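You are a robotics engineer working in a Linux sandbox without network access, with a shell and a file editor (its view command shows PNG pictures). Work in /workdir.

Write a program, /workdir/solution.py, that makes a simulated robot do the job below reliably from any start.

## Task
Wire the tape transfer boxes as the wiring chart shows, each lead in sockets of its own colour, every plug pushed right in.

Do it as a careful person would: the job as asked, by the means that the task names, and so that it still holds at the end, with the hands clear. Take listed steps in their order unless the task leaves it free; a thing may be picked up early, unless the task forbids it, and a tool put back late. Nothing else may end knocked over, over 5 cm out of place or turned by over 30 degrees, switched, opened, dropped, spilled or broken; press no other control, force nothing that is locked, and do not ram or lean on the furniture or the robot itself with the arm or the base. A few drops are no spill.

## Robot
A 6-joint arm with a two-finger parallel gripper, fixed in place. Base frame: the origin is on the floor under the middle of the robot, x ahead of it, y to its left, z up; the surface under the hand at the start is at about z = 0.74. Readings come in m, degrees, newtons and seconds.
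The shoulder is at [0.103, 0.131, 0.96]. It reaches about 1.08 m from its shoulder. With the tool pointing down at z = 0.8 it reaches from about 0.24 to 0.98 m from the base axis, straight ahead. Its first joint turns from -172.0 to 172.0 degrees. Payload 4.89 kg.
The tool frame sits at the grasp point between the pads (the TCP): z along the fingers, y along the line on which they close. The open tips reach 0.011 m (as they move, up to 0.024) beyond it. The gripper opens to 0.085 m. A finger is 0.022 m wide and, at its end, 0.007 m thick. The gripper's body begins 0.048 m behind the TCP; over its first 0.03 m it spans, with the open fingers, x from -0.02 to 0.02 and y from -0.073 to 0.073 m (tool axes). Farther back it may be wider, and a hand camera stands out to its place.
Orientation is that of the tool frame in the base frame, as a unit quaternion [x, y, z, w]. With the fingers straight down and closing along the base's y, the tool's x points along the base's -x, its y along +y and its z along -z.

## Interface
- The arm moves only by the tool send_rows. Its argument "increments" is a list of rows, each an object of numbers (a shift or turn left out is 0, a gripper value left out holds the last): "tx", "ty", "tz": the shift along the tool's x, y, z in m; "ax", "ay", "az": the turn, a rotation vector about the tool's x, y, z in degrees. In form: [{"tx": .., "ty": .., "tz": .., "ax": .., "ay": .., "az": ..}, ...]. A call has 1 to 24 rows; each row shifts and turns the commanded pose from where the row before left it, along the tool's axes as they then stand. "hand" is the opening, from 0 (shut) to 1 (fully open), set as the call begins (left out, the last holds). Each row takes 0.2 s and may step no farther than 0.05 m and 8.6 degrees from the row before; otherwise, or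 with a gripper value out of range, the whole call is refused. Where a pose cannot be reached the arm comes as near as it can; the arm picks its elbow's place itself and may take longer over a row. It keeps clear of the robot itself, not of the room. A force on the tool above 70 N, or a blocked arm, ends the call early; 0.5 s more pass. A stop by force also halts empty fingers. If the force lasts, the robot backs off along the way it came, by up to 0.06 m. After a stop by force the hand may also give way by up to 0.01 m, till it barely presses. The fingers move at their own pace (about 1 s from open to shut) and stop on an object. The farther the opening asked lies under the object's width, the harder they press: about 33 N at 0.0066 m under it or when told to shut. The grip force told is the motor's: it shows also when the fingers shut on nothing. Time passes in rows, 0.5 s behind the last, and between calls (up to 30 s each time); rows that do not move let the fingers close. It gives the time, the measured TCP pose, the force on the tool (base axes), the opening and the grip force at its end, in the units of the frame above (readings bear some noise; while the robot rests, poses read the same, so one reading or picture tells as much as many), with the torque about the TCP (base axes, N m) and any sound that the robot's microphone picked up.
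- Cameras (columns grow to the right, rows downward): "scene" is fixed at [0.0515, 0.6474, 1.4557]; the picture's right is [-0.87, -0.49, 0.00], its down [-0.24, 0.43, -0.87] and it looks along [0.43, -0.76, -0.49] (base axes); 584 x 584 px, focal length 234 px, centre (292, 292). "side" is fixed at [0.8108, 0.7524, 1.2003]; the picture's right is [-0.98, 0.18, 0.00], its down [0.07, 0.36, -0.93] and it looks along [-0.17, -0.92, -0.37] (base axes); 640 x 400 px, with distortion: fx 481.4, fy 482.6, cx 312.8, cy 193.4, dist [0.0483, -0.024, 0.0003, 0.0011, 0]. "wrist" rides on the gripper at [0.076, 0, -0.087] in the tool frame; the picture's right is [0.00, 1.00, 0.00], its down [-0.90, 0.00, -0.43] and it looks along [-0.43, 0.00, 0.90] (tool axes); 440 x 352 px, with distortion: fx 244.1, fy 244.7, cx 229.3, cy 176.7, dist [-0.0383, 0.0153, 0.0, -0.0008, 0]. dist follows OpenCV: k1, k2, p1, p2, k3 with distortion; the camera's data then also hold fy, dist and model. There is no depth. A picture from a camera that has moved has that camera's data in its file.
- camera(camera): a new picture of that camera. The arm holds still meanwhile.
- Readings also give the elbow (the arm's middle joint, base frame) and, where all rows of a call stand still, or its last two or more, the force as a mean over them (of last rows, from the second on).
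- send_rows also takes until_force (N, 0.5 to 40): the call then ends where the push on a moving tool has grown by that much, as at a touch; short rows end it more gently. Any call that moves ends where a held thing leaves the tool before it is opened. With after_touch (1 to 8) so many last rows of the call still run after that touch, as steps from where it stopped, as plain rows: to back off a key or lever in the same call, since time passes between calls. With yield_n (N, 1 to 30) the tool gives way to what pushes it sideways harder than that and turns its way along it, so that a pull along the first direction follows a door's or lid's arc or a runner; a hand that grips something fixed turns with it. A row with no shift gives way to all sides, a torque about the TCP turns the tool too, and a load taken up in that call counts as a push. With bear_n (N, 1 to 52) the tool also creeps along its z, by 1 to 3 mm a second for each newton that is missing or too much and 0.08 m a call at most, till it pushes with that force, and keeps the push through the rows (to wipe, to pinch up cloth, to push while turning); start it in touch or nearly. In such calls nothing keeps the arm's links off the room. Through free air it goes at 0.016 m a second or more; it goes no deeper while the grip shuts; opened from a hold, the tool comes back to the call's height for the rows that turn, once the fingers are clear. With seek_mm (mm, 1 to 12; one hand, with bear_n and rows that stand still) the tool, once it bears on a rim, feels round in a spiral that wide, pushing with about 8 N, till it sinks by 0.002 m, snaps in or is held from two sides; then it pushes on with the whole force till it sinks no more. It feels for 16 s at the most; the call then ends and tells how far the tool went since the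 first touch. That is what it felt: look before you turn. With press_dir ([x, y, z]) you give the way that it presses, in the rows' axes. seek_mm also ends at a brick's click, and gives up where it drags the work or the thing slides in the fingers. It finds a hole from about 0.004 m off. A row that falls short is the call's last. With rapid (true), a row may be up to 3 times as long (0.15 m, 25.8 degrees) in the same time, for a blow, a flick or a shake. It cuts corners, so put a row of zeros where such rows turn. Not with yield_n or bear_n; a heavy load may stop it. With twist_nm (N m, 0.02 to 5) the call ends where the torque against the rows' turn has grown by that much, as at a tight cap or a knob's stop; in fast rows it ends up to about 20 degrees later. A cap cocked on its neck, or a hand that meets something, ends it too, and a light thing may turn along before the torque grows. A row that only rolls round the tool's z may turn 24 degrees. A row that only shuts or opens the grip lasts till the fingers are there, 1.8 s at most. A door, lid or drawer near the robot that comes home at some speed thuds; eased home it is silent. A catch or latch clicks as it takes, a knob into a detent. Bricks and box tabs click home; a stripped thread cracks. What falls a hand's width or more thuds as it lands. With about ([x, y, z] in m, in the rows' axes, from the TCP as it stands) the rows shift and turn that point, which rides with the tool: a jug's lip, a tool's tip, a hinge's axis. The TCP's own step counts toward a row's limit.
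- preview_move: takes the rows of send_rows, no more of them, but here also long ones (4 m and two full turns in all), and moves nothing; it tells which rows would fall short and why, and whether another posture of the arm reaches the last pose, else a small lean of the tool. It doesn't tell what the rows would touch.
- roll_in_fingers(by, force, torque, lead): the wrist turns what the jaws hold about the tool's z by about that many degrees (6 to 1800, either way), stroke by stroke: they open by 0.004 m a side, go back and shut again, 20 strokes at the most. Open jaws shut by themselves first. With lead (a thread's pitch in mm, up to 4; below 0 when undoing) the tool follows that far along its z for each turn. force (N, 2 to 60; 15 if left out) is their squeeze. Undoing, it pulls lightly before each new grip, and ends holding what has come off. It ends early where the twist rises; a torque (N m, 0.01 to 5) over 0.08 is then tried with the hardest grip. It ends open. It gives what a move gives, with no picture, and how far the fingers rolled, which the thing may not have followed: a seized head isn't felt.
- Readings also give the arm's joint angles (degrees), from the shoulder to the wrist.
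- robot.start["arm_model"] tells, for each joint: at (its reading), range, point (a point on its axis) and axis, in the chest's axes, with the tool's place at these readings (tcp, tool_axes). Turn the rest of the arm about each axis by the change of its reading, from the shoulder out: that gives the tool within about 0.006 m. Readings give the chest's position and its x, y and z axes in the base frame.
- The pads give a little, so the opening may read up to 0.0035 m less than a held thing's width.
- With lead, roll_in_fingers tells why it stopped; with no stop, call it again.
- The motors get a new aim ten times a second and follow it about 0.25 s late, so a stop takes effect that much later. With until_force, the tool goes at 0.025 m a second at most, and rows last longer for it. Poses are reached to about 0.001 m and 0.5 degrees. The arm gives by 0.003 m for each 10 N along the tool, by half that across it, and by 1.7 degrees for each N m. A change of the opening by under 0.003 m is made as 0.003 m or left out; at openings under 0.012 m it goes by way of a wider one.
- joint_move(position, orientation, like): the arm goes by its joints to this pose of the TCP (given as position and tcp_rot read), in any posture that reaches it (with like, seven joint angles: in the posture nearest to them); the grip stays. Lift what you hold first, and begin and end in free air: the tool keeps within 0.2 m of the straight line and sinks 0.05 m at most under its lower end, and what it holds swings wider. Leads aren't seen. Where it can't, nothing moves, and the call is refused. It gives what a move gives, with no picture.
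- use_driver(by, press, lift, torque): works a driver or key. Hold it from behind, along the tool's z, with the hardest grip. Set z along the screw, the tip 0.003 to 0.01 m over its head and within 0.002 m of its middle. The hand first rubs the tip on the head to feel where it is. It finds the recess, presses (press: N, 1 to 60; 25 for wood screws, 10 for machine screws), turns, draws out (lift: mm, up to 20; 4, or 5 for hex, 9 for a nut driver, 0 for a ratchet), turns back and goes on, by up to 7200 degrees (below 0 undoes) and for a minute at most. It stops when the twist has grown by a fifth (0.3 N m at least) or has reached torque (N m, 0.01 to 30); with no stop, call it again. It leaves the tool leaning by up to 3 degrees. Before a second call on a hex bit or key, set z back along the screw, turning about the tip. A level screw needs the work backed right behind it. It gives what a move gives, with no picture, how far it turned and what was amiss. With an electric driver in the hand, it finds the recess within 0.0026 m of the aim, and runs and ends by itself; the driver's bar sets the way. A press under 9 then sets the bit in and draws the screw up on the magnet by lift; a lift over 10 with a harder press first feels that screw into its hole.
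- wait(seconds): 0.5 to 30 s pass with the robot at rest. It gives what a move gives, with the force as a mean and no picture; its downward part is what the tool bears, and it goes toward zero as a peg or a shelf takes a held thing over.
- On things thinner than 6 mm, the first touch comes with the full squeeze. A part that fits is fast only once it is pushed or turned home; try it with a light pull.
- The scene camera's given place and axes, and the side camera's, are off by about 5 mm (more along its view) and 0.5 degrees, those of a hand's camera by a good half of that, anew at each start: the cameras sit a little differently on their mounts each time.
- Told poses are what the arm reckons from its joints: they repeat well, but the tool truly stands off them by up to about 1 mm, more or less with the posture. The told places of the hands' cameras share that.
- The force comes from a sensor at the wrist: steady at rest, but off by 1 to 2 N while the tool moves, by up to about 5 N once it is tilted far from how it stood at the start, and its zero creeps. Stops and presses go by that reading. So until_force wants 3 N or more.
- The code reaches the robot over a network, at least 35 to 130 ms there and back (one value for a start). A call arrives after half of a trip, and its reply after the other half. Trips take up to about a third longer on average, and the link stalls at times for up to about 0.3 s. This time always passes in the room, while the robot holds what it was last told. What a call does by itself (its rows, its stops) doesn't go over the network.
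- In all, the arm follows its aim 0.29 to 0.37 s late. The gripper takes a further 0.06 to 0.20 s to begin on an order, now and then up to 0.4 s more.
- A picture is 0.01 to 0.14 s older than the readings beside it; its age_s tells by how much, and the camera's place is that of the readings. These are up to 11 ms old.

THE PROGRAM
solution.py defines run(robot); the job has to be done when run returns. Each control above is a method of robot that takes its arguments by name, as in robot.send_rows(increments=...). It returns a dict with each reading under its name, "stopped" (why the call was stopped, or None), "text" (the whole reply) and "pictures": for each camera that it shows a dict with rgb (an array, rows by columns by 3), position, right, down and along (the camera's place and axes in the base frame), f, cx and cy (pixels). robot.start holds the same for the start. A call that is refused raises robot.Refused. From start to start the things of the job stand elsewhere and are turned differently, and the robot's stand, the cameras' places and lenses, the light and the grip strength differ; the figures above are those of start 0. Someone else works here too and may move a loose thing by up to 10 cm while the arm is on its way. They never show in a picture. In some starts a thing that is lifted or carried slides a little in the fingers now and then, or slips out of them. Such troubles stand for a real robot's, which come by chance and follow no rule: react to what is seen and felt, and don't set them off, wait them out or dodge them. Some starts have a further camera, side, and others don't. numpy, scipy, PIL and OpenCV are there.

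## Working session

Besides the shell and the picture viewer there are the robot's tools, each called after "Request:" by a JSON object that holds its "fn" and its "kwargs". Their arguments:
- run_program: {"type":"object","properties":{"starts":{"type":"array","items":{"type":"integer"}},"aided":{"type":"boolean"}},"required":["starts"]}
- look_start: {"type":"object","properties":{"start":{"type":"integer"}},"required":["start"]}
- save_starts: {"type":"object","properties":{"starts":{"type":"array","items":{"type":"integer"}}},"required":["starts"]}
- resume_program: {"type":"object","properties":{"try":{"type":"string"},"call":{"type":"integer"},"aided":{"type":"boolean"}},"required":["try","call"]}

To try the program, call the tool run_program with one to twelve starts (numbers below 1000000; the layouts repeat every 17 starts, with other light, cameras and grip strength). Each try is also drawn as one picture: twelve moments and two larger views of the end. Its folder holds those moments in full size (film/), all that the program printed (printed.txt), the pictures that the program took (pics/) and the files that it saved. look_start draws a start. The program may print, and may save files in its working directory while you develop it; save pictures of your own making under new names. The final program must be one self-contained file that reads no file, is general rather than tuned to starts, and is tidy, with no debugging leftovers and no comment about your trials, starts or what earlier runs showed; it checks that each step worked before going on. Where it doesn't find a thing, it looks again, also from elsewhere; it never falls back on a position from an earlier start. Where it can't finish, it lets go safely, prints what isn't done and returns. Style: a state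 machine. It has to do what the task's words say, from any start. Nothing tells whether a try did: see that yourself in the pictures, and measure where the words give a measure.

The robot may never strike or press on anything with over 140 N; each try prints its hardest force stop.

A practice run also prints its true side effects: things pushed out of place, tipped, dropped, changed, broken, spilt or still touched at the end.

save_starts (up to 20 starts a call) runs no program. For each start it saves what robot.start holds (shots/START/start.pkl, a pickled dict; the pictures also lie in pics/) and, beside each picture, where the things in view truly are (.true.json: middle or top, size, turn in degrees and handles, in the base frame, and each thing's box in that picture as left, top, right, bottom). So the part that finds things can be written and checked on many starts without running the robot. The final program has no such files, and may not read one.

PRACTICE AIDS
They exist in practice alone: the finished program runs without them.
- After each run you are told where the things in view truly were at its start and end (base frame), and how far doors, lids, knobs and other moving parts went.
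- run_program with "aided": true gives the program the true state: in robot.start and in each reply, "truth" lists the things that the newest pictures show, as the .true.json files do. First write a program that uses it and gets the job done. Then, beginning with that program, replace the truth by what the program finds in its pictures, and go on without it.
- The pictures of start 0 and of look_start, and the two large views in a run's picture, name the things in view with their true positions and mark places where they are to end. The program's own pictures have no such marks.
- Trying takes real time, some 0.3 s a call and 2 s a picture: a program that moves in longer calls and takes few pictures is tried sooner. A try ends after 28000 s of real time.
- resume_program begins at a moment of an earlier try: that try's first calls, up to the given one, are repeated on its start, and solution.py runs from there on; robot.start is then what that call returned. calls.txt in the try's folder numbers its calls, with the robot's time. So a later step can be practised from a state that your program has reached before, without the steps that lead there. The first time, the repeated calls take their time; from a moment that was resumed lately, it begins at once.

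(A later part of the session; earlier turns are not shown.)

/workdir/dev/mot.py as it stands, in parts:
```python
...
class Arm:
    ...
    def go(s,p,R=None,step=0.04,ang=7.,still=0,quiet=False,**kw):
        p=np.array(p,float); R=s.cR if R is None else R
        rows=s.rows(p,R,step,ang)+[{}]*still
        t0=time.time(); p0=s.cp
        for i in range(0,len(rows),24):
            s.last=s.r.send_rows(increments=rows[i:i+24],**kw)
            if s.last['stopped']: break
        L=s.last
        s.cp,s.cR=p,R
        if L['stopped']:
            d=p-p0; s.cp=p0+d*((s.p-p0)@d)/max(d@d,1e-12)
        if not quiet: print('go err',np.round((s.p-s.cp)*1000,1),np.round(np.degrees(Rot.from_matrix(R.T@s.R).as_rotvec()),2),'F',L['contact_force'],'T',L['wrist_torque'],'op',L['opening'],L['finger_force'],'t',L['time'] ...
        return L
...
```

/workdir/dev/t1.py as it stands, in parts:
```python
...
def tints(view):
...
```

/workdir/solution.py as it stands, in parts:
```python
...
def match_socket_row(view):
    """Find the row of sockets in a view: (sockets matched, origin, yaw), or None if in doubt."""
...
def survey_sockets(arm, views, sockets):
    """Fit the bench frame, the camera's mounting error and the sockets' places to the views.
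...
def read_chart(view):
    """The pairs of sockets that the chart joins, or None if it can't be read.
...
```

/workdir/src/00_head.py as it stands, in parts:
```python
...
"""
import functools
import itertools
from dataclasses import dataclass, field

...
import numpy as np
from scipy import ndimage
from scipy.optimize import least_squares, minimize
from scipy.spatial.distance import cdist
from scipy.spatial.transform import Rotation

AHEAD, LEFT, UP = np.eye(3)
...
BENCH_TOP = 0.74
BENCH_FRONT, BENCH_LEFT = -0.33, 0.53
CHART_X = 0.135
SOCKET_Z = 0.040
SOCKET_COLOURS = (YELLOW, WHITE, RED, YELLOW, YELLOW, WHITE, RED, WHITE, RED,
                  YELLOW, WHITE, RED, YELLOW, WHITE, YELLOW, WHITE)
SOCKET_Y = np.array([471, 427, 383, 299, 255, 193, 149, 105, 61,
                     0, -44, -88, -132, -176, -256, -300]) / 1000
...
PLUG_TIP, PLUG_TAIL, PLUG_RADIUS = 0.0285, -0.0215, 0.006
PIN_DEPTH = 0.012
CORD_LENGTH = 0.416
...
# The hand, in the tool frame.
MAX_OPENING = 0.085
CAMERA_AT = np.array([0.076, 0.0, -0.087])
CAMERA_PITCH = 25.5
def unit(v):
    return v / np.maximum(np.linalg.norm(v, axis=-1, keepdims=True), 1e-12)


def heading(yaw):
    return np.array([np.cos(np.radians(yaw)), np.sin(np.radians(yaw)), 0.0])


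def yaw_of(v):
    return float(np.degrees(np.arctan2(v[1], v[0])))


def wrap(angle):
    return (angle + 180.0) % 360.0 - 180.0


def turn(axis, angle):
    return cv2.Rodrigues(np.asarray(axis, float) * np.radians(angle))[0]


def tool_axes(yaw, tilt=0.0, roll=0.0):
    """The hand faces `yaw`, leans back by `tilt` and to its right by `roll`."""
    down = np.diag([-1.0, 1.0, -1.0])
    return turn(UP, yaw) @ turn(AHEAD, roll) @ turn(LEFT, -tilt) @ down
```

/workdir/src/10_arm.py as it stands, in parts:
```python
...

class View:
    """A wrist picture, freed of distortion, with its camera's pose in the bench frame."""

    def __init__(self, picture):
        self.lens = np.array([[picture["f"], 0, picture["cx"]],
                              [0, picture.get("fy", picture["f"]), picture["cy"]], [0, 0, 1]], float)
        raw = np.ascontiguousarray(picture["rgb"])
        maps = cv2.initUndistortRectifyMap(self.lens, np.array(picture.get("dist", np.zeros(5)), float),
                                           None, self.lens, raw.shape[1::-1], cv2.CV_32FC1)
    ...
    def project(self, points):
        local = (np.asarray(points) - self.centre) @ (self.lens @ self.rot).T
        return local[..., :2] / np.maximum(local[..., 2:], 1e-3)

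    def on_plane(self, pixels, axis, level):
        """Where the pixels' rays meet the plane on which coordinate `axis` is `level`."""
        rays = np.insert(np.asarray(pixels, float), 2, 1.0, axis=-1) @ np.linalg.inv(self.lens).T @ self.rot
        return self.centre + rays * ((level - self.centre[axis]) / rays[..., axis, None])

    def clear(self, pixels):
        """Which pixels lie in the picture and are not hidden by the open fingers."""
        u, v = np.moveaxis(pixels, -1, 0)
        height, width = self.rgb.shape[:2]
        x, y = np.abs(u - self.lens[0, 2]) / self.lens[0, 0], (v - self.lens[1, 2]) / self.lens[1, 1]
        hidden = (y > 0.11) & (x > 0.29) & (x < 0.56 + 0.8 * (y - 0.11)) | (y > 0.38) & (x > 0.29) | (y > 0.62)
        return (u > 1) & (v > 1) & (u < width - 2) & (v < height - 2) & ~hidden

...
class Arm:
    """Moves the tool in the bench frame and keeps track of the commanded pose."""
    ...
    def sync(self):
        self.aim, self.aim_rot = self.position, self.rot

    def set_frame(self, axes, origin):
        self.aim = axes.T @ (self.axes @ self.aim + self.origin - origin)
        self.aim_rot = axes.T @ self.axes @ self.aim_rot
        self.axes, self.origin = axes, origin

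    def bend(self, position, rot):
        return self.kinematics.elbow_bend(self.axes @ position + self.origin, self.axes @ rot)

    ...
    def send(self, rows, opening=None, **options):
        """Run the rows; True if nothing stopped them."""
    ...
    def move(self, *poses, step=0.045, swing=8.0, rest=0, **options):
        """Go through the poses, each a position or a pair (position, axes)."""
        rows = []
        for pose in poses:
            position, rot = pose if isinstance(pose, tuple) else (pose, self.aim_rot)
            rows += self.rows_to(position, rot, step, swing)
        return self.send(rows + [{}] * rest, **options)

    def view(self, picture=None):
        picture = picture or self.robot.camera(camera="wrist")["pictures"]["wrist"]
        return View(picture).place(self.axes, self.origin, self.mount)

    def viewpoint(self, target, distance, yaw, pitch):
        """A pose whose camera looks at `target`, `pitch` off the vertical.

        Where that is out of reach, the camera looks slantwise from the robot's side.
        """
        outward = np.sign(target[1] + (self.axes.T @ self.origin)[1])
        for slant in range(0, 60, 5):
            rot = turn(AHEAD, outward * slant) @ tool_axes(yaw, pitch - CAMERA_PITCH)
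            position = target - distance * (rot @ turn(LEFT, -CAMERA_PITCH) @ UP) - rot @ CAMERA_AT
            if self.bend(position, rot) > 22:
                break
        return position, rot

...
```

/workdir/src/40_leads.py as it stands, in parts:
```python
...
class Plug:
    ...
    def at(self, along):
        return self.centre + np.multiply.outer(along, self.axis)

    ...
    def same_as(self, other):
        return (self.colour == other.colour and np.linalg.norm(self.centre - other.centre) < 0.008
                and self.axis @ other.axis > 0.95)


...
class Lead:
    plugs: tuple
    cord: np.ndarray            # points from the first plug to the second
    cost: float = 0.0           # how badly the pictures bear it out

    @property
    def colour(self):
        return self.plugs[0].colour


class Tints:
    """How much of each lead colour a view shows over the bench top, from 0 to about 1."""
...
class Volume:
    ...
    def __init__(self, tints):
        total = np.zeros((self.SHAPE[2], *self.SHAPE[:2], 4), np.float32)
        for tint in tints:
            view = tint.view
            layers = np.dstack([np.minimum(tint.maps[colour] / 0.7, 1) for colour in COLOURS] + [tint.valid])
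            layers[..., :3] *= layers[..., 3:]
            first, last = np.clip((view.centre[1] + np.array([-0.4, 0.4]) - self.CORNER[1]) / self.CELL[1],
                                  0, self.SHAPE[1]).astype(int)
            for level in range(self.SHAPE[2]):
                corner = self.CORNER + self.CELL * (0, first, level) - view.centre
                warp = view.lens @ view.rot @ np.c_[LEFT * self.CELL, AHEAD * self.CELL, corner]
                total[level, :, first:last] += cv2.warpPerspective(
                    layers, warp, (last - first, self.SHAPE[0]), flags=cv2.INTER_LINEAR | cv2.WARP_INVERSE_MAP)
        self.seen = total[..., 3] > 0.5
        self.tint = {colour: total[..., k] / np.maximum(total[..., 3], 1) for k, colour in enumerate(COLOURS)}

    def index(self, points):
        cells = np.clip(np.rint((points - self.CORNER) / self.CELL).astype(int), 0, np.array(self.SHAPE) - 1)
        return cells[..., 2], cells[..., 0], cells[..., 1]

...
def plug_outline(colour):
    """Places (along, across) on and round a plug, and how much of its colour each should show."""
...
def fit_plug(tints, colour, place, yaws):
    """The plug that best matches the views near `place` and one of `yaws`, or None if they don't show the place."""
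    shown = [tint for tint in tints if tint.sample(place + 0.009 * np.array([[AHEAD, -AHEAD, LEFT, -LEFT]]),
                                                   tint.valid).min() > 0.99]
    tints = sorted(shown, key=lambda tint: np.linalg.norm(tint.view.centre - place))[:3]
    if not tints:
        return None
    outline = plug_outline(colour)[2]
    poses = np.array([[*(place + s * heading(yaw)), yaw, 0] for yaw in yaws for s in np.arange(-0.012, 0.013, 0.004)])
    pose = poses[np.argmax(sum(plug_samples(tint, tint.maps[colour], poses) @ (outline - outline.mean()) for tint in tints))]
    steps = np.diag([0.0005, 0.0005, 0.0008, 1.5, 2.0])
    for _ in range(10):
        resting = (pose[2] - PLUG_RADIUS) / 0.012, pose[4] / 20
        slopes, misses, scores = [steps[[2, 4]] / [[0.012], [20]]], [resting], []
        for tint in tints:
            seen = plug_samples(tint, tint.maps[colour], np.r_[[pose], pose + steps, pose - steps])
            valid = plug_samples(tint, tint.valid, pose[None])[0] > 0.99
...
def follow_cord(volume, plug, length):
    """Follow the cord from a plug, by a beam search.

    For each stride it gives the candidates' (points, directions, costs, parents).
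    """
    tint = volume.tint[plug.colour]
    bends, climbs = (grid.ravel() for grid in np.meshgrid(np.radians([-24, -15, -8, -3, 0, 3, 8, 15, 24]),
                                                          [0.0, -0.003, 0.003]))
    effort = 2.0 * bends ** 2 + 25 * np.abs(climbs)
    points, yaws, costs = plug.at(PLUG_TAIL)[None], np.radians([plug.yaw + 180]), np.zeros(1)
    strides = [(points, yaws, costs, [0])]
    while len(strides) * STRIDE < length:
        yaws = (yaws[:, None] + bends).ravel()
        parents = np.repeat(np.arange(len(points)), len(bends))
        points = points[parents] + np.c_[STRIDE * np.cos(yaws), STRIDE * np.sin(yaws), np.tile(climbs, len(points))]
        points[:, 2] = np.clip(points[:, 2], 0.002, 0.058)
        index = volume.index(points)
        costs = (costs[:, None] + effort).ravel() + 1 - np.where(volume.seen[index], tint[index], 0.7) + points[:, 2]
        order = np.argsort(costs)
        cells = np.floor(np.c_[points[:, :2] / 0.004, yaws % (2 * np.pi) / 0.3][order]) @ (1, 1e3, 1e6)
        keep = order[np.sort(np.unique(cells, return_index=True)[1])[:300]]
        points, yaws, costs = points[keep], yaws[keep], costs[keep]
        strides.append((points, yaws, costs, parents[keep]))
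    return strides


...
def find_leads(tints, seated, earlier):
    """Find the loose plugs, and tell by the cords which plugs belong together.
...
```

View /workdir/v/m.png

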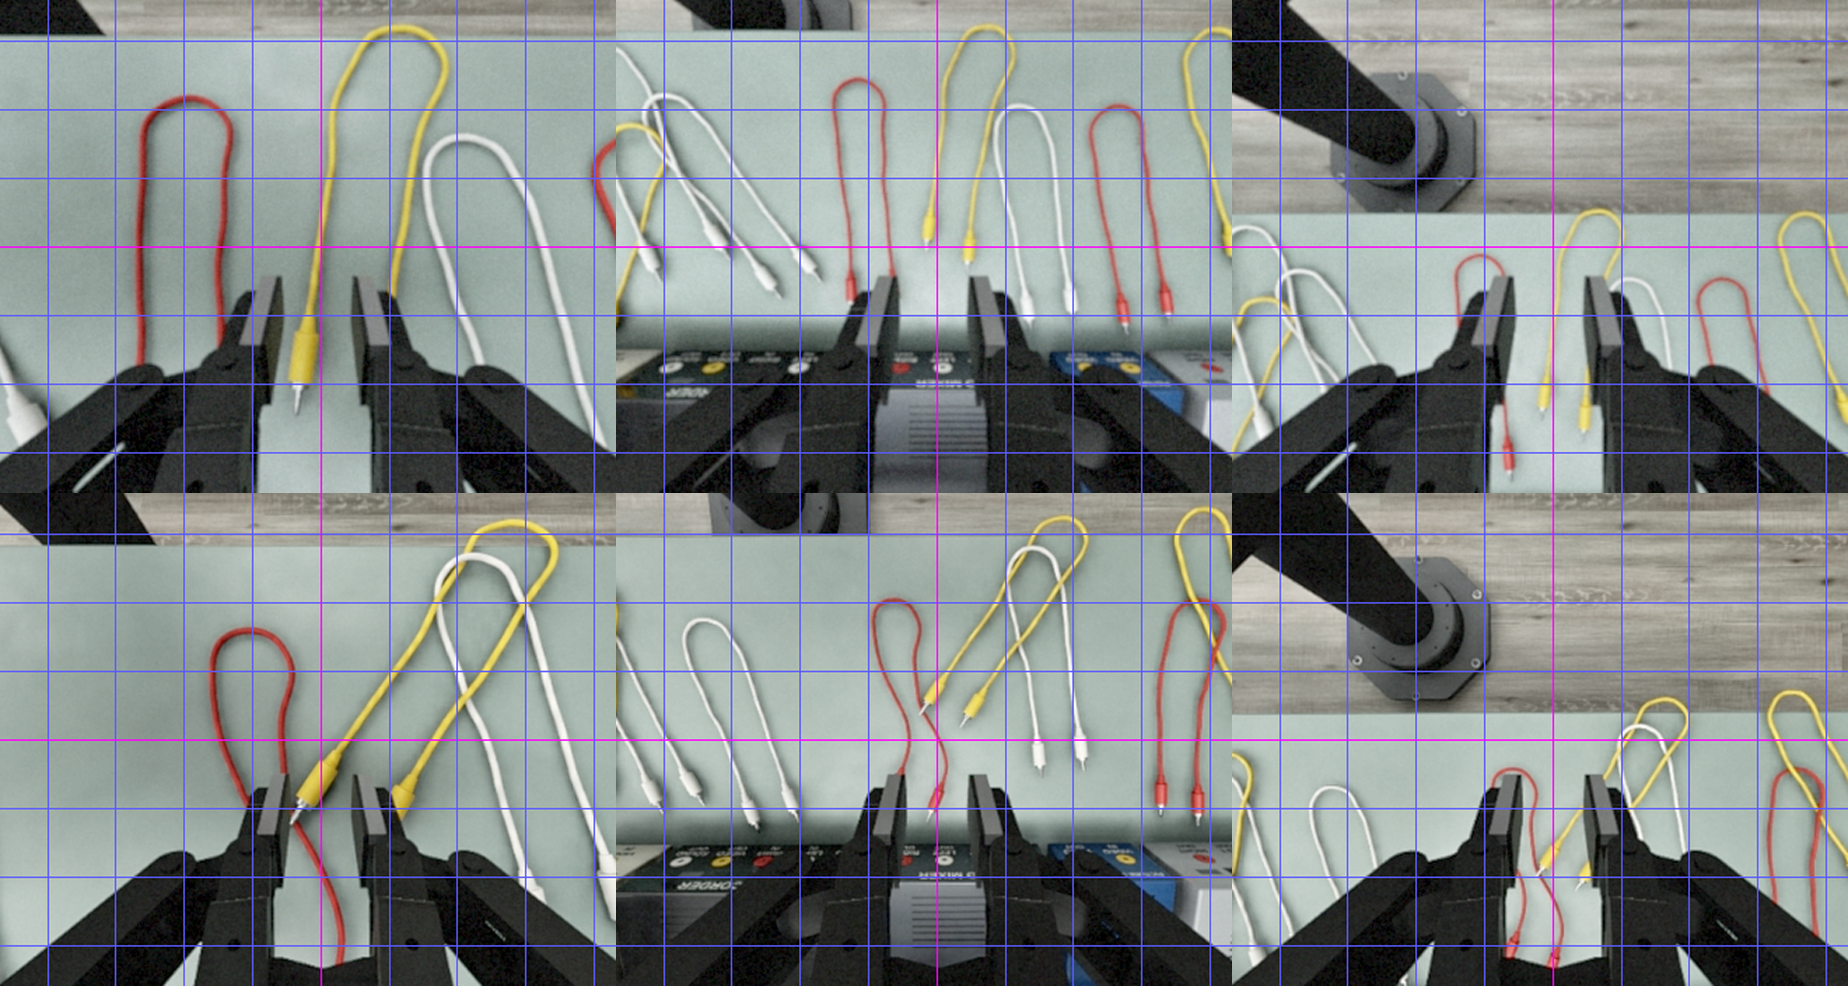

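```bash
cd /workdir; python - <<'E'
s=open('src/00_head.py').read()
s=s.replace("BENCH_FRONT, BENCH_LEFT = -0.33, 0.53","BENCH_FRONT, BENCH_LEFT, BENCH_RIGHT = -0.35, 0.52, -0.385\nBOX_HEIGHT, SCREEN_HEIGHT, SCREEN_FROM = 0.095, 0.17, -0.205")
s=s.replace("MAX_OPENING = 0.085\n","""MAX_OPENING, READY_OPENING = 0.085, 0.024
GRIP_AT = np.array([0.0, 0.0, 0.0215])      # where the middle of a held plug is
GRIP_TILT = 15.0
""")
s=s.replace("from dataclasses import dataclass, field","from dataclasses import dataclass").replace("from scipy import ndimage\n","").replace("least_squares, minimize","least_squares")
open('src/00_head.py','w').write(s)

s=open('src/10_arm.py').read()
s=s.replace('''        hidden = (y > 0.11) & (x > 0.29) & (x < 0.56 + 0.8 * (y - 0.11)) | (y > 0.38) & (x > 0.29) | (y > 0.62)
''','''        hidden = (y > 0.05) & (x > 0.06) & (x < 0.23 + 0.7 * (y - 0.05)) | (y > 0.3)
''').replace("hidden by the open fingers","hidden by the hand")
i=s.index("    def viewpoint(")
s=s[:i]+'''    def reaches(self, position, rot):
        return self.bend(position, rot) > 22

    def viewpoint(self, target, distance, yaw, pitch, slant):
        rot = turn(AHEAD, slant) @ tool_axes(yaw, pitch - CAMERA_PITCH)
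        return target - distance * (rot @ turn(LEFT, -CAMERA_PITCH) @ UP) - rot @ CAMERA_AT, rot

    def look_at(self, target, distance, yaw, pitch, slants=(0,)):
        """Views of `target`, from `pitch` behind the vertical and each of `slants` to the right of it.

        Where that is out of reach, they slant further to the robot's side.
        """
        outward = np.sign(target[1] + (self.axes.T @ self.origin)[1])
        for extra in range(0, 55, 5):
            poses = [self.viewpoint(np.array(target), distance, yaw, pitch, slant + outward * extra) for slant in slants]
            if all(self.reaches(*pose) for pose in poses):
                break
        views = []
        for pose in poses:
            self.travel(*pose, rest=1, opening=READY_OPENING)
            views.append(self.view())
        return views
'''
s=s.replace('''    def view(self, picture=None):''','''    def travel(self, position, rot, **options):
        """Go to a pose above the cords, and round the boxes where they are in the way."""
        between = Slerp([0, 1], Rotation.from_matrix([self.aim_rot, rot]))
        if all(hand_fits(self.aim + t * (position - self.aim), between(t).as_matrix()) for t in np.linspace(0.1, 0.9, 9)):
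            return self.move((position, rot), **options)
        start, end = (np.array([min(p[0], -0.08), p[1], max(p[2], 0.11)]) for p in (self.aim, position))
        return self.move(start, (end, rot), position, **options)

    def view(self, picture=None):''')
s=s.replace('''class View:''','''def hand_fits(position, rot):
    """Whether the hand at this pose keeps off the boxes and the things right of the leads."""
    corners = [(0.011, 0.019, 0.024), (0.011, 0.026, -0.014), (0.014, 0.044, -0.028), (0.02, 0.06, -0.048),
               (0.02, 0.06, -0.078), (0.038, 0.02, -0.08), (0.045, 0.03, -0.15)]
    points = [(a * x, b * y, z) for x, y, z in corners for a in (-1, 1) for b in (-1, 1)]
    x, y, z = (position + np.array(points + [CAMERA_AT + (0.02, b * 0.03, 0) for b in (-1, 1)]) @ rot.T).T
    return not np.any((x > -0.003) & (z < np.where(y < SCREEN_FROM, SCREEN_HEIGHT, BOX_HEIGHT))
                      | (y < BENCH_RIGHT) & (z < 0.05))


class View:''')
open('src/10_arm.py','w').write(s)
s=open('src/00_head.py').read()
s=s.replace("import Rotation","import Rotation, Slerp")
open('src/00_head.py','w').write(s)

s=open('src/40_leads.py').read()
s=s.replace('''        self.seen = total[..., 3] > 0.5
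''','''        self.seen = total[..., 3] > 0.5
        self.seen[:, -4:] = True
''')
s=s.replace('''np.where(volume.seen[index], tint[index], 0.7) + points[:, 2]''','''np.where(volume.seen[index], tint[index], 0.6) + 2 * points[:, 2]''')
s=s.replace('''np.c_[points[:, :2] / 0.004, yaws % (2 * np.pi) / 0.3][order]) @ (1, 1e3, 1e6)''','''np.c_[points / (0.004, 0.004, 0.005), yaws % (2 * np.pi) / 0.3][order]) @ (1, 1e3, 1e6, 1e8)''').replace("[:300]]","[:400]]")
s=s.replace('''    outline = plug_outline(colour)[2]
''','''    if len(tints) == 1:
        place = tints[0].view.on_plane(tints[0].view.project(place), 2, PLUG_RADIUS)
    outline = plug_outline(colour)[2]
''')
s=s.replace('''        self.tint = {colour: total''','''        total[:, -4:] = 0
        self.tint = {colour: total''')
open('src/40_leads.py','w').write(s)
E
cat > src/50_plan.py <<'E'


# ---------------------------------------------------------------- what to do next

@dataclass(eq=False)
class Grasp:
    """A way to take hold of a plug. Only a square one is good for plugging it in."""
    plug: Plug
    point: np.ndarray
    rot: np.ndarray
    opening: float
    room: float
    square: bool
    on_cord: bool = False

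    @property
    def position(self):
        return self.point - self.rot @ GRIP_AT


def cord_from(plug, leads):
    lead = next(lead for lead in leads if plug in lead.plugs)
    return lead.cord if plug is lead.plugs[0] else lead.cord[::-1]


def obstacles(leads, plug, skip=(0, 6)):
    """Balls (x, y, z, radius) that fill all leads, but for the plug and a stretch of its cord."""
    balls = []
    for lead in leads:
        cord = np.delete(cord_from(plug, leads), np.s_[skip[0]:skip[1]], axis=0) if plug in lead.plugs else lead.cord
        balls.append(np.c_[cord, np.full(len(cord), 0.002)])
        balls += [np.c_[other.at(np.array([-18, -9, -3, 3, 9, 17, 22, 27]) / 1000), np.array([4, 6, 6, 6, 6, 3, 2, 2]) / 1000]
                  for other in lead.plugs if other is not plug]
    return np.concatenate(balls)


def finger_room(point, yaw, opening, balls):
    """How far the balls keep from fingers that come down on `point`; below 0 they are in the way."""
    along, across, height = ((balls[:, :3] - point) @ turn(UP, yaw)).T
    half_width = opening / 2 + np.interp(height, [0.026, 0.034, 0.044], [0.007, 0.014, 0.03])
    lean = np.maximum(height, 0) * np.tan(np.radians(GRIP_TILT))
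    ahead, aside = np.abs(along + lean / 2) - 0.011 - lean / 2, np.abs(across) - half_width
    gap = np.hypot(np.maximum(ahead, 0), np.maximum(aside, 0)) + np.minimum(np.maximum(ahead, aside), 0) - balls[:, 3]
    return float(np.min(gap[height > -0.012], initial=0.05))


def choose_grasp(arm, plug, leads):
    """The best way to take a loose plug: squarely, else askew, else by its cord."""
    def ways(point, yaw, balls, openings, twists):
        for twist, tilt, roll in itertools.product(twists, (GRIP_TILT, 26), (0, 8, 16)):
            rot = tool_axes(yaw + twist, tilt, roll)
            rooms = [finger_room(point, yaw + twist, opening + abs(twist) / 2500, balls) for opening in openings]
            k = next((k for k, room in enumerate(rooms) if room > 0.002), -1)
            grasp = Grasp(plug, point, rot, openings[k] + abs(twist) / 2500, rooms[k], (twist, tilt, roll) == (0, GRIP_TILT, 0))
            if (abs(wrap(yaw + twist)) < 125 and grasp.room > -0.001 and hand_fits(grasp.position, rot)
                    and arm.bend(grasp.position + 0.03 * UP, rot) > 12):
                yield grasp

    grasp = next(ways(plug.centre, plug.yaw, obstacles(leads, plug), (0.024, 0.02, 0.017), (0, -15, 15, -30, 30)), None)
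    if grasp:
        grasp.square &= plug.centre[2] < 0.0085 and abs(plug.pitch) < 4.5
        return grasp
    cord = cord_from(plug, leads)
    for k in range(2, 30):
        yaw = yaw_of(cord[k - 2] - cord[k + 2])
        balls = obstacles(leads, plug, (max(k - 5, 0), k + 6))
        grasp = next(ways(cord[k], yaw if abs(yaw) < 110 else wrap(yaw + 180), balls, (0.016, 0.013), (0,)), None)
        if grasp and grasp.room > 0.001:
            grasp.square, grasp.on_cord = False, True
            return grasp
    return None


def likely_cord(a, b):
    """Balls along the bow that the cord will make between two plugs."""
    t = np.linspace(0, 1, 70)[:, None]
    for reach in np.arange(0.04, 0.32, 0.01):
        p, q, r, s = a.at(PLUG_TAIL), a.at(PLUG_TAIL - reach), b.at(PLUG_TAIL - reach), b.at(PLUG_TAIL)
        cord = (1 - t) ** 3 * p + 3 * t * (1 - t) ** 2 * q + 3 * t * t * (1 - t) * r + t ** 3 * s
        run = np.r_[0, np.cumsum(np.linalg.norm(np.diff(cord, axis=0), axis=1))]
        if run[-1] > CORD_LENGTH - 0.01:
            break
    cord[:, 2] = np.maximum(np.interp(run, [0.02, 0.14], [p[2], 0.002]), np.interp(run[-1] - run, [0.02, 0.14], [s[2], 0.002]))
    bodies = [np.c_[plug.at(np.array([-0.018, -0.008, 0.0, 0.008])), np.full(4, PLUG_RADIUS)]
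              for plug in (a, b) if plug.socket is not None]
    return np.concatenate([np.c_[cord, np.full(len(cord), 0.002)], *bodies])


def plug_in(sockets, k):
    """The plug as it sits in socket `k`."""
    return Plug(SOCKET_COLOURS[k], sockets[k] + (PIN_DEPTH - PLUG_TIP) * AHEAD, AHEAD, socket=k)


def open_moves(leads, chart, sockets):
    """The moves that the chart allows: (plug, its partner, socket, the partner's socket, detour)."""
    far_end = {i: j for pair in chart for i, j in (pair, pair[::-1])}
    taken = {plug.socket for lead in leads for plug in lead.plugs}
    for colour in COLOURS:
        loose = []
        for lead in (lead for lead in leads if lead.colour == colour):
            a, b = sorted(lead.plugs, key=lambda plug: (plug.socket is not None, -plug.centre[1]))
            if b.socket is None:
                loose.append((a, b))
            elif a.socket is None and far_end[b.socket] not in taken:
                yield a, b, far_end[b.socket], b.socket, 0.0
        free = [pair for pair in chart if SOCKET_COLOURS[pair[0]] == colour and not taken & set(pair)]
        ways = [(sum((plug.centre[1] - sockets[k][1]) ** 2 for ends, pair in zip(loose, order) for plug, k in zip(ends, pair)), order)
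                for order in itertools.permutations(free, min(len(free), len(loose)))]
        for n, (a, b) in enumerate(loose[:len(free)]):
            for i, j in free:
                detour = min(cost for cost, order in ways if order[n] == (i, j)) - min(ways)[0]
                yield from ((a, b, i, j, detour), (b, a, j, i, detour))


def covered(plugs, balls):
    """For each plug, how surely the balls would keep the fingers from it, from 0 to 1."""
    return np.array([np.clip(0.6 - finger_room(plug.centre, plug.yaw, 0.018, balls) / 0.012, 0, 1) for plug in plugs])


def free_spot(arm, plug, leads, coming):
    """A place near a loose plug where it would lie clear of all leads, and best of those to come."""
    balls = obstacles(leads, plug, (0, 16))
    spots = []
    for x, y in itertools.product(np.arange(-0.21, -0.055, 0.015), plug.centre[1] + np.arange(-0.12, 0.121, 0.008)):
        spot = np.array([x, y, PLUG_RADIUS])
        room = min(finger_room(spot + s * AHEAD, 0, 0.018, balls) for s in (-0.012, 0.016))
        cost = 0.25 * np.linalg.norm(spot - plug.centre) - 2 * min(room, 0.008) - min(room, 0.015)
        cost -= sum(weight * min(finger_room(spot, 0, 0.018, cord), 0.01) for weight, cord in coming)
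        if BENCH_RIGHT + 0.04 < y < BENCH_LEFT - 0.03:
            spots.append((cost, len(spots), spot))
    rot = tool_axes(0, GRIP_TILT)
    return next((spot for _, _, spot in sorted(spots) if arm.bend(spot + 0.05 * UP, rot) > 25), None)
E
cat > src/60_job.py <<'E'


# ---------------------------------------------------------------- the job

class Job:
    """The state machine. Each state is a method that returns the next state, or None at the end."""

    def __init__(self, robot):
        self.robot, self.arm = robot, Arm(robot)
        self.sockets = np.c_[np.zeros(len(SOCKET_Y)), SOCKET_Y, np.full(len(SOCKET_Y), SOCKET_Z)]
        self.chart, self.leads, self.seated = None, [], {}
        self.level = 0.0
        self.rounds = 0
        self.failures = collections.Counter()

    def run(self):
        state = self.locate
        while state:
            note(state.__name__, self.arm.reply["time"], self.robot.n)
            state = state()

    def locate(self):
        """Find the row of sockets."""
        arm, home = self.arm, self.arm.position
        fit = match_socket_row(arm.view(self.robot.start["pictures"]["wrist"]))
        for yaw in (0, -50, 50, -100, 100):
            if fit:
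                break
            arm.move((home, tool_axes(yaw, 20)), rest=1)
            fit = match_socket_row(arm.view())
        if not fit:
            return self.finish
        arm.set_frame(turn(UP, fit[2]), np.r_[fit[1], BENCH_TOP])
        return self.measure

    def measure(self):
        """Measure the sockets from near by."""
        views = []
        for y, yaw, pitch, distance in ((0.42, 25, 50, 0.22), (0.33, -15, 62, 0.2), (0.18, 25, 42, 0.22),
                                        (0.03, -25, 55, 0.2), (-0.13, 25, 60, 0.22), (-0.22, -20, 45, 0.22)):
            views += self.arm.look_at((0, y, 0.05), distance, yaw, pitch)
        for _ in range(2):
            self.sockets, counts = survey_sockets(self.arm, views, self.sockets)
        note('cal', self.arm.origin, self.arm.mount, counts)
        return self.read

    def read(self):
        """Read the wiring chart."""
        self.chart = read_chart(self.arm.look_at((CHART_X, 0.11, 0.26), 0.39, 0, 86)[0])
        return self.survey if self.chart else self.finish

    def survey(self):
        """Look over the whole bench, and find the leads."""
        places = sorted((-0.27, -0.10, 0.07, 0.24, 0.41), key=lambda y: y * (1 if self.arm.aim[1] < 0.07 else -1))
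        views = [self.arm.look_at((-0.11, y, 0), 0.39, 0, 12)[0] for y in places]
        self.leads = find_leads([Tints(view) for view in views], list(self.seated.values()), self.leads)
        dump('survey', views, self)
        self.rounds += 1
        return self.plan if self.rounds < 40 and len(self.seated) < len(self.sockets) else self.finish

    def plan(self):
        """Choose the move that leaves the other loose plugs free to be taken."""
        loose = [plug for lead in self.leads for plug in lead.plugs if plug.socket is None]
        grasps = {plug: choose_grasp(self.arm, plug, self.leads) for plug in loose}
        moves = []
        for plug, partner, k, far, detour in open_moves(self.leads, self.chart, self.sockets):
            grasp, others = grasps[plug], [other for other in loose if other not in (plug, partner)]
            if grasp:
                cord = likely_cord(plug_in(self.sockets, k), partner)
                final = likely_cord(plug_in(self.sockets, k), plug_in(self.sockets, far))
                cover = np.maximum(covered(others, cord), 0.5 * covered(others, final))
                cost = (cover.sum() + 2 * abs(plug.centre[1] - self.sockets[k][1]) + 15 * detour + self.failures[k]
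                        + 0.4 * (partner.socket is None) + 1.0 * (not grasp.square) + 1.5 * grasp.on_cord - 0.3 * self.sockets[k][1])
                victims = [other for other, part in zip(others, covered(others, cord)) if part > 0.6 and grasps[other] and not grasps[other].on_cord]
                moves.append((cost, len(moves), plug, k, victims, cord, final))
        if not moves:
            return self.finish
        moves.sort()
        _, _, self.plug, self.socket, victims, cord, _ = moves[0]
        self.coming = [(0.1, move[6]) for move in moves]
        if victims and grasps[self.plug].square:
            self.plug, self.socket = victims[0], None
            self.coming.append((2.0, cord))
        note('moves', [(round(m[0], 2), m[2].colour[0], round(m[2].centre[1] * 1000), m[3], len(m[4])) for m in moves[:6]])
        return self.inspect

    def inspect(self):
        """Measure the chosen plug from near by, and settle how to take it."""
        plug = self.plug
        target = np.array([min(plug.centre[0] + 0.025, -0.025), plug.centre[1], plug.centre[2]])
        views = self.arm.look_at(target, 0.2, 0, 32, (-16, 16))
        found = fit_plug([Tints(view) for view in views], plug.colour, plug.centre, [plug.yaw])
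        dump('inspect', views, self, found)
        note('plug', plug.colour, plug.centre * 1000, plug.yaw, plug.pitch, found and (found.centre * 1000, found.yaw, found.pitch, found.score))
        if not found or found.score < 0.55 or not found.same_as(plug):
            return self.survey
        plug.centre, plug.axis = found.centre, found.axis
        self.grasp = choose_grasp(self.arm, plug, self.leads)
        return self.take if self.grasp else self.survey

    def take(self):
        """Come down on the plug, feel for the bench top, and shut the fingers."""
        arm, grasp = self.arm, self.grasp
        note('grasp', grasp.square, grasp.on_cord, grasp.opening, grasp.room, self.socket)
        lying = grasp.point[2] < 0.012
        point = np.r_[grasp.point[:2], PLUG_RADIUS if lying else grasp.point[2]] + self.level * UP
        position = point - grasp.rot @ GRIP_AT
        self.over = position + np.array([0, 0, 0.075 - point[2]])
        arm.travel(self.over, grasp.rot, opening=grasp.opening)
        arm.move(position + 0.012 * UP, step=0.03, rest=1)
        if lying:
            touched = not arm.move(position - 0.006 * UP, step=0.003, until_force=3)
            level = arm.position[2] - (position[2] - self.level - 0.0015)
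            note('touch', touched, level * 1000, (arm.position - position) * 1000)
            if touched and abs(level - self.level) < 0.0025:
                self.level = level
            else:
                grasp.square = False
            arm.move(np.r_[position[:2], arm.aim[2] + (0.0008 if grasp.on_cord else 0.0015)])
        else:
            arm.move(position, step=0.003, until_force=4)
        arm.send([{}], opening=0)
        note('grip', arm.opening * 1000, arm.reply['finger_force'], arm.force)
        if not (0.002 < arm.opening < 0.0065 if grasp.on_cord else 0.0095 < arm.opening < 0.0145):
            return self.let_go
        centre = np.r_[grasp.point[:2], PLUG_RADIUS + self.level]
        self.held_at = arm.rot.T @ (centre - arm.position) * (1, 0, 1)
        self.held_axis = unit(arm.rot.T @ heading(grasp.plug.yaw) * (1, 0, 1))
        note('held', self.held_at * 1000, self.held_axis)
        dump('held', [arm.view()], self)
        return self.carry if grasp.square and self.socket is not None else self.shift

    def let_go(self):
        """Open the fingers and lift them clear."""
        arm = self.arm
        arm.send([{}], opening=min(arm.opening + 0.008, READY_OPENING))
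        arm.move(arm.aim + 0.012 * UP, arm.aim + np.array([-0.01, 0, 0.11 - arm.aim[2]]), step=0.03)
        return self.survey

    def shift(self):
        """Lay the plug down where it is free."""
        arm, grasp = self.arm, self.grasp
        spot = free_spot(arm, grasp.plug, self.leads, self.coming)
        note('spot', spot)
        if spot is not None:
            swing = turn(UP, -np.clip(grasp.plug.yaw, -45, 45) if grasp.on_cord else -yaw_of(-grasp.rot[:, 0]))
            rot = swing @ grasp.rot if grasp.on_cord else tool_axes(0, GRIP_TILT)
            position = spot + swing @ (grasp.point - grasp.plug.centre) * (1, 1, 0) - rot @ GRIP_AT
            lift = (0.008 if grasp.on_cord else 0.05) * UP
            arm.move(np.r_[arm.aim[:2], max(arm.aim[2], (position + lift)[2])], step=0.02)
            arm.move((position + lift, rot), position + 0.008 * UP, step=0.015, swing=5)
            arm.move(position - 0.005 * UP, step=0.003, until_force=3)
            arm.move(arm.aim + 0.001 * UP)
        return self.let_go

    def socket_pose(self, depth):
        """The pose in which the held plug's pin is `depth` inside the socket."""
        pitch = np.degrees(np.arcsin((tool_axes(0, GRIP_TILT) @ self.held_axis)[2]))
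        rot = tool_axes(0, GRIP_TILT - pitch, self.roll)
        return self.sockets[self.socket] + self.level * UP + (depth - PLUG_TIP) * AHEAD - rot @ self.held_at, rot

    def depth(self):
        return (self.arm.position + self.arm.rot @ (self.held_at + PLUG_TIP * self.held_axis) - self.sockets[self.socket])[0]

    def carry(self):
        """Carry the plug over the other leads, to just before its socket."""
        arm = self.arm
        for self.roll in range(0, 50, 5):
            if arm.reaches(*self.socket_pose(0.02)):
                break
        position, rot = self.socket_pose(-0.02)
        high = np.array([min(arm.aim[0], position[0]), arm.aim[1], position[2] + 0.028])
        arm.move(arm.aim + 0.015 * UP, high, (position + 0.028 * UP, rot), position, self.socket_pose(-0.006)[0],
                 step=0.02, swing=6, rest=2)
        note('carried', self.roll, arm.opening * 1000, arm.force, (arm.position - arm.aim) * 1000)
        dump('front', [arm.view()], self)
        return self.insert if arm.opening > 0.009 else self.let_go

    def insert(self):
        """Put the pin into the hole and push it home."""
        arm = self.arm
        push = dict(zip('xyz', arm.aim_rot.T @ AHEAD))
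        aimed = arm.aim - arm.position
        arm.move(self.socket_pose(0.0065)[0] + aimed * (0, 1, 1), step=0.002, until_force=9)
        self.report('enter')
        if self.depth() < 0.003:
            arm.send([{}] * 10, bear_n=12, seek_mm=4, press_dir=[float(v) for v in push.values()])
            arm.sync()
            self.report('seek')
        if self.depth() < 0.003:
            self.failures[self.socket] += 1
            arm.move(arm.aim - 0.03 * AHEAD, step=0.01)
            self.grasp.plug.centre = arm.position * (1, 1, 0)
            return self.shift
        arm.move(arm.aim + (0.02 - self.depth()) * AHEAD, step=0.002, until_force=26, yield_n=1.5)
        snapped = "snap" in arm.reply["text"]
        arm.sync()
        self.report('push')
        arm.move(arm.aim - 0.0005 * AHEAD)
        if not snapped:
            note('NOT SEATED', self.socket)
        self.seated[self.socket] = plug_in(self.sockets, self.socket)
        return self.let_go

    def report(self, what):
        arm = self.arm
        tip = arm.position + arm.rot @ (self.held_at + PLUG_TIP * self.held_axis) - self.sockets[self.socket] - self.level * UP
        note(' ', what, self.socket, 'tip', tip * 1000, 'F', arm.force, 'open', arm.opening * 1000, arm.reply['stopped'], re.findall('heard.*', arm.reply['text']))

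    def finish(self):
        self.arm.move(np.r_[min(self.arm.aim[0], -0.1), self.arm.aim[1], 0.25])
        note('done', sorted(self.seated))


def run(robot):
    Job(robot).run()
E
sed -i 's/^import functools/import collections\nimport functools/' src/00_head.py
cat > dev/rec.py <<'E'


import pickle as _pk, time as _tm, re
np.set_printoptions(precision=2,suppress=True,linewidth=200,legacy='1.25')
class _Rec:
    def __init__(s,r):
        s._r=r; s.start=r.start; s.Refused=r.Refused; s.f=open('log.pkl','wb'); _pk.dump(('start',{},r.start),s.f); s.n=0
    def __getattr__(s,name):
        fn=getattr(s._r,name)
        def call(**kw):
            out=fn(**kw); s.n+=1; _pk.dump((name,kw,{k:v for k,v in out.items() if k not in('pictures','truth')}),s.f); s.f.flush(); return out
        return call
_lf=open('log.txt','w'); _df=open('dump.pkl','wb')
def _fmt(a):
    if isinstance(a,(float,np.floating)): return f'{a:.4g}'
    if isinstance(a,(tuple,list)): return '('+' '.join(map(_fmt,a))+')'
    return str(a)
def note(*a):
    _lf.write(' '.join(map(_fmt,a))+'\n'); _lf.flush()
def _plain(o):
    if isinstance(o,(Plug,Lead,Grasp,View)): return {'_':type(o).__name__,**{k:_plain(v) for k,v in o.__dict__.items()}}
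    if isinstance(o,(list,tuple)): return [_plain(v) for v in o]
    if isinstance(o,dict): return {k:_plain(v) for k,v in o.items()}
    return o
def dump(kind,views,job,extra=None):
    st={k:_plain(v) for k,v in job.__dict__.items() if k not in('robot','arm','coming') and not callable(v)}
    a=job.arm
    _pk.dump(dict(kind=kind,n=job.robot.n,views=_plain(views),job=st,extra=_plain(extra),truth=a.reply.get('truth'),arm=dict(axes=a.axes,origin=a.origin,mount=a.mount,aim=a.aim,aim_rot=a.aim_rot,position=a.position,rot=a.rot)),_df); _df.flush()
    if kind=='survey': note('leads',[(l.colour[0],round(l.cost),[p.socket if p.socket is not None else f'{p.centre[1]*1000:.0f}/{p.score:.2f}' for p in l.plugs]) for l in job.leads])
_run=run
def run(robot):
    t=_tm.time()
    try: _run(_Rec(robot))
    finally: note('real',_tm.time()-t)
E
cat > build.sh <<'E'
#!/bin/bash
cd /workdir; cat src/*.py dev/rec.py $1 > solution.py; python -m py_compile solution.py && rm -rf __pycache__
E
chmod +x build.sh; ./build.sh
```

```text
(no output)
```

Request:
{"fn": "run_program", "kwargs": {"starts": [0]}}

```text
start 0: the program ran to its end; ended at 785 s after 550 calls; force stops 0; side effects: none; picture: runs/011_start0/film.png
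truly, at the start (base frame, m): yellow lead middle [0.767, 0.162, 0.742]; yellow plug middle [0.895, 0.16, 0.746], turned -102.0 degrees; yellow plug middle [0.885, 0.113, 0.746], turned -102.0 degrees; white lead middle [0.597, 0.066, 0.743]; white plug middle [0.692, -0.023, 0.746], turned -141.0 degrees; white plug middle [0.641, -0.053, 0.746], turned -150.0 degrees; red lead middle [0.72, 0.042, 0.742]; red plug middle [0.833, -0.017, 0.746], turned -128.0 degrees; red plug middle [0.804, -0.054, 0.746], turned -128.0 degrees; yellow lead middle [0.645, -0.03, 0.742]; yellow plug middle [0.739, -0.117, 0.746], turned -142.0 degrees; yellow plug middle [0.701, -0.145, 0.746], turned -143.0 degrees; white lead middle [0.494, -0.166, 0.742]; white plug middle [0.589, -0.252, 0.746], turned -143.0 degrees; white plug middle [0.55, -0.281, 0.746], turned -143.0 degrees; red lead middle [0.588, -0.086, 0.742]
truly, at the end (base frame, m): yellow lead middle [0.847, 0.088, 0.76]; yellow plug middle [0.988, 0.064, 0.78], turned -135.0 degrees; yellow plug middle [0.867, -0.058, 0.78], turned -135.0 degrees; white lead middle [0.797, 0.032, 0.762]; white plug middle [0.957, 0.032, 0.78], turned -135.0 degrees; white plug middle [0.787, -0.128, 0.779], turned -136.0 degrees; red lead middle [0.765, -0.002, 0.758]; red plug middle [0.926, 0.001, 0.78], turned -135.0 degrees; red plug middle [0.758, -0.161, 0.78], turned -135.0 degrees; yellow lead middle [0.672, -0.104, 0.761]; yellow plug middle [0.836, -0.089, 0.78], turned -135.0 degrees; yellow plug middle [0.656, -0.269, 0.78], turned -135.0 degrees; white lead middle [0.535, -0.205, 0.751]; white plug middle [0.627, -0.274, 0.746], turned -145.0 degrees; white plug middle [0.624, -0.301, 0.78], turned -135.0 degrees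; red lead middle [0.562, -0.193, 0.76]
```

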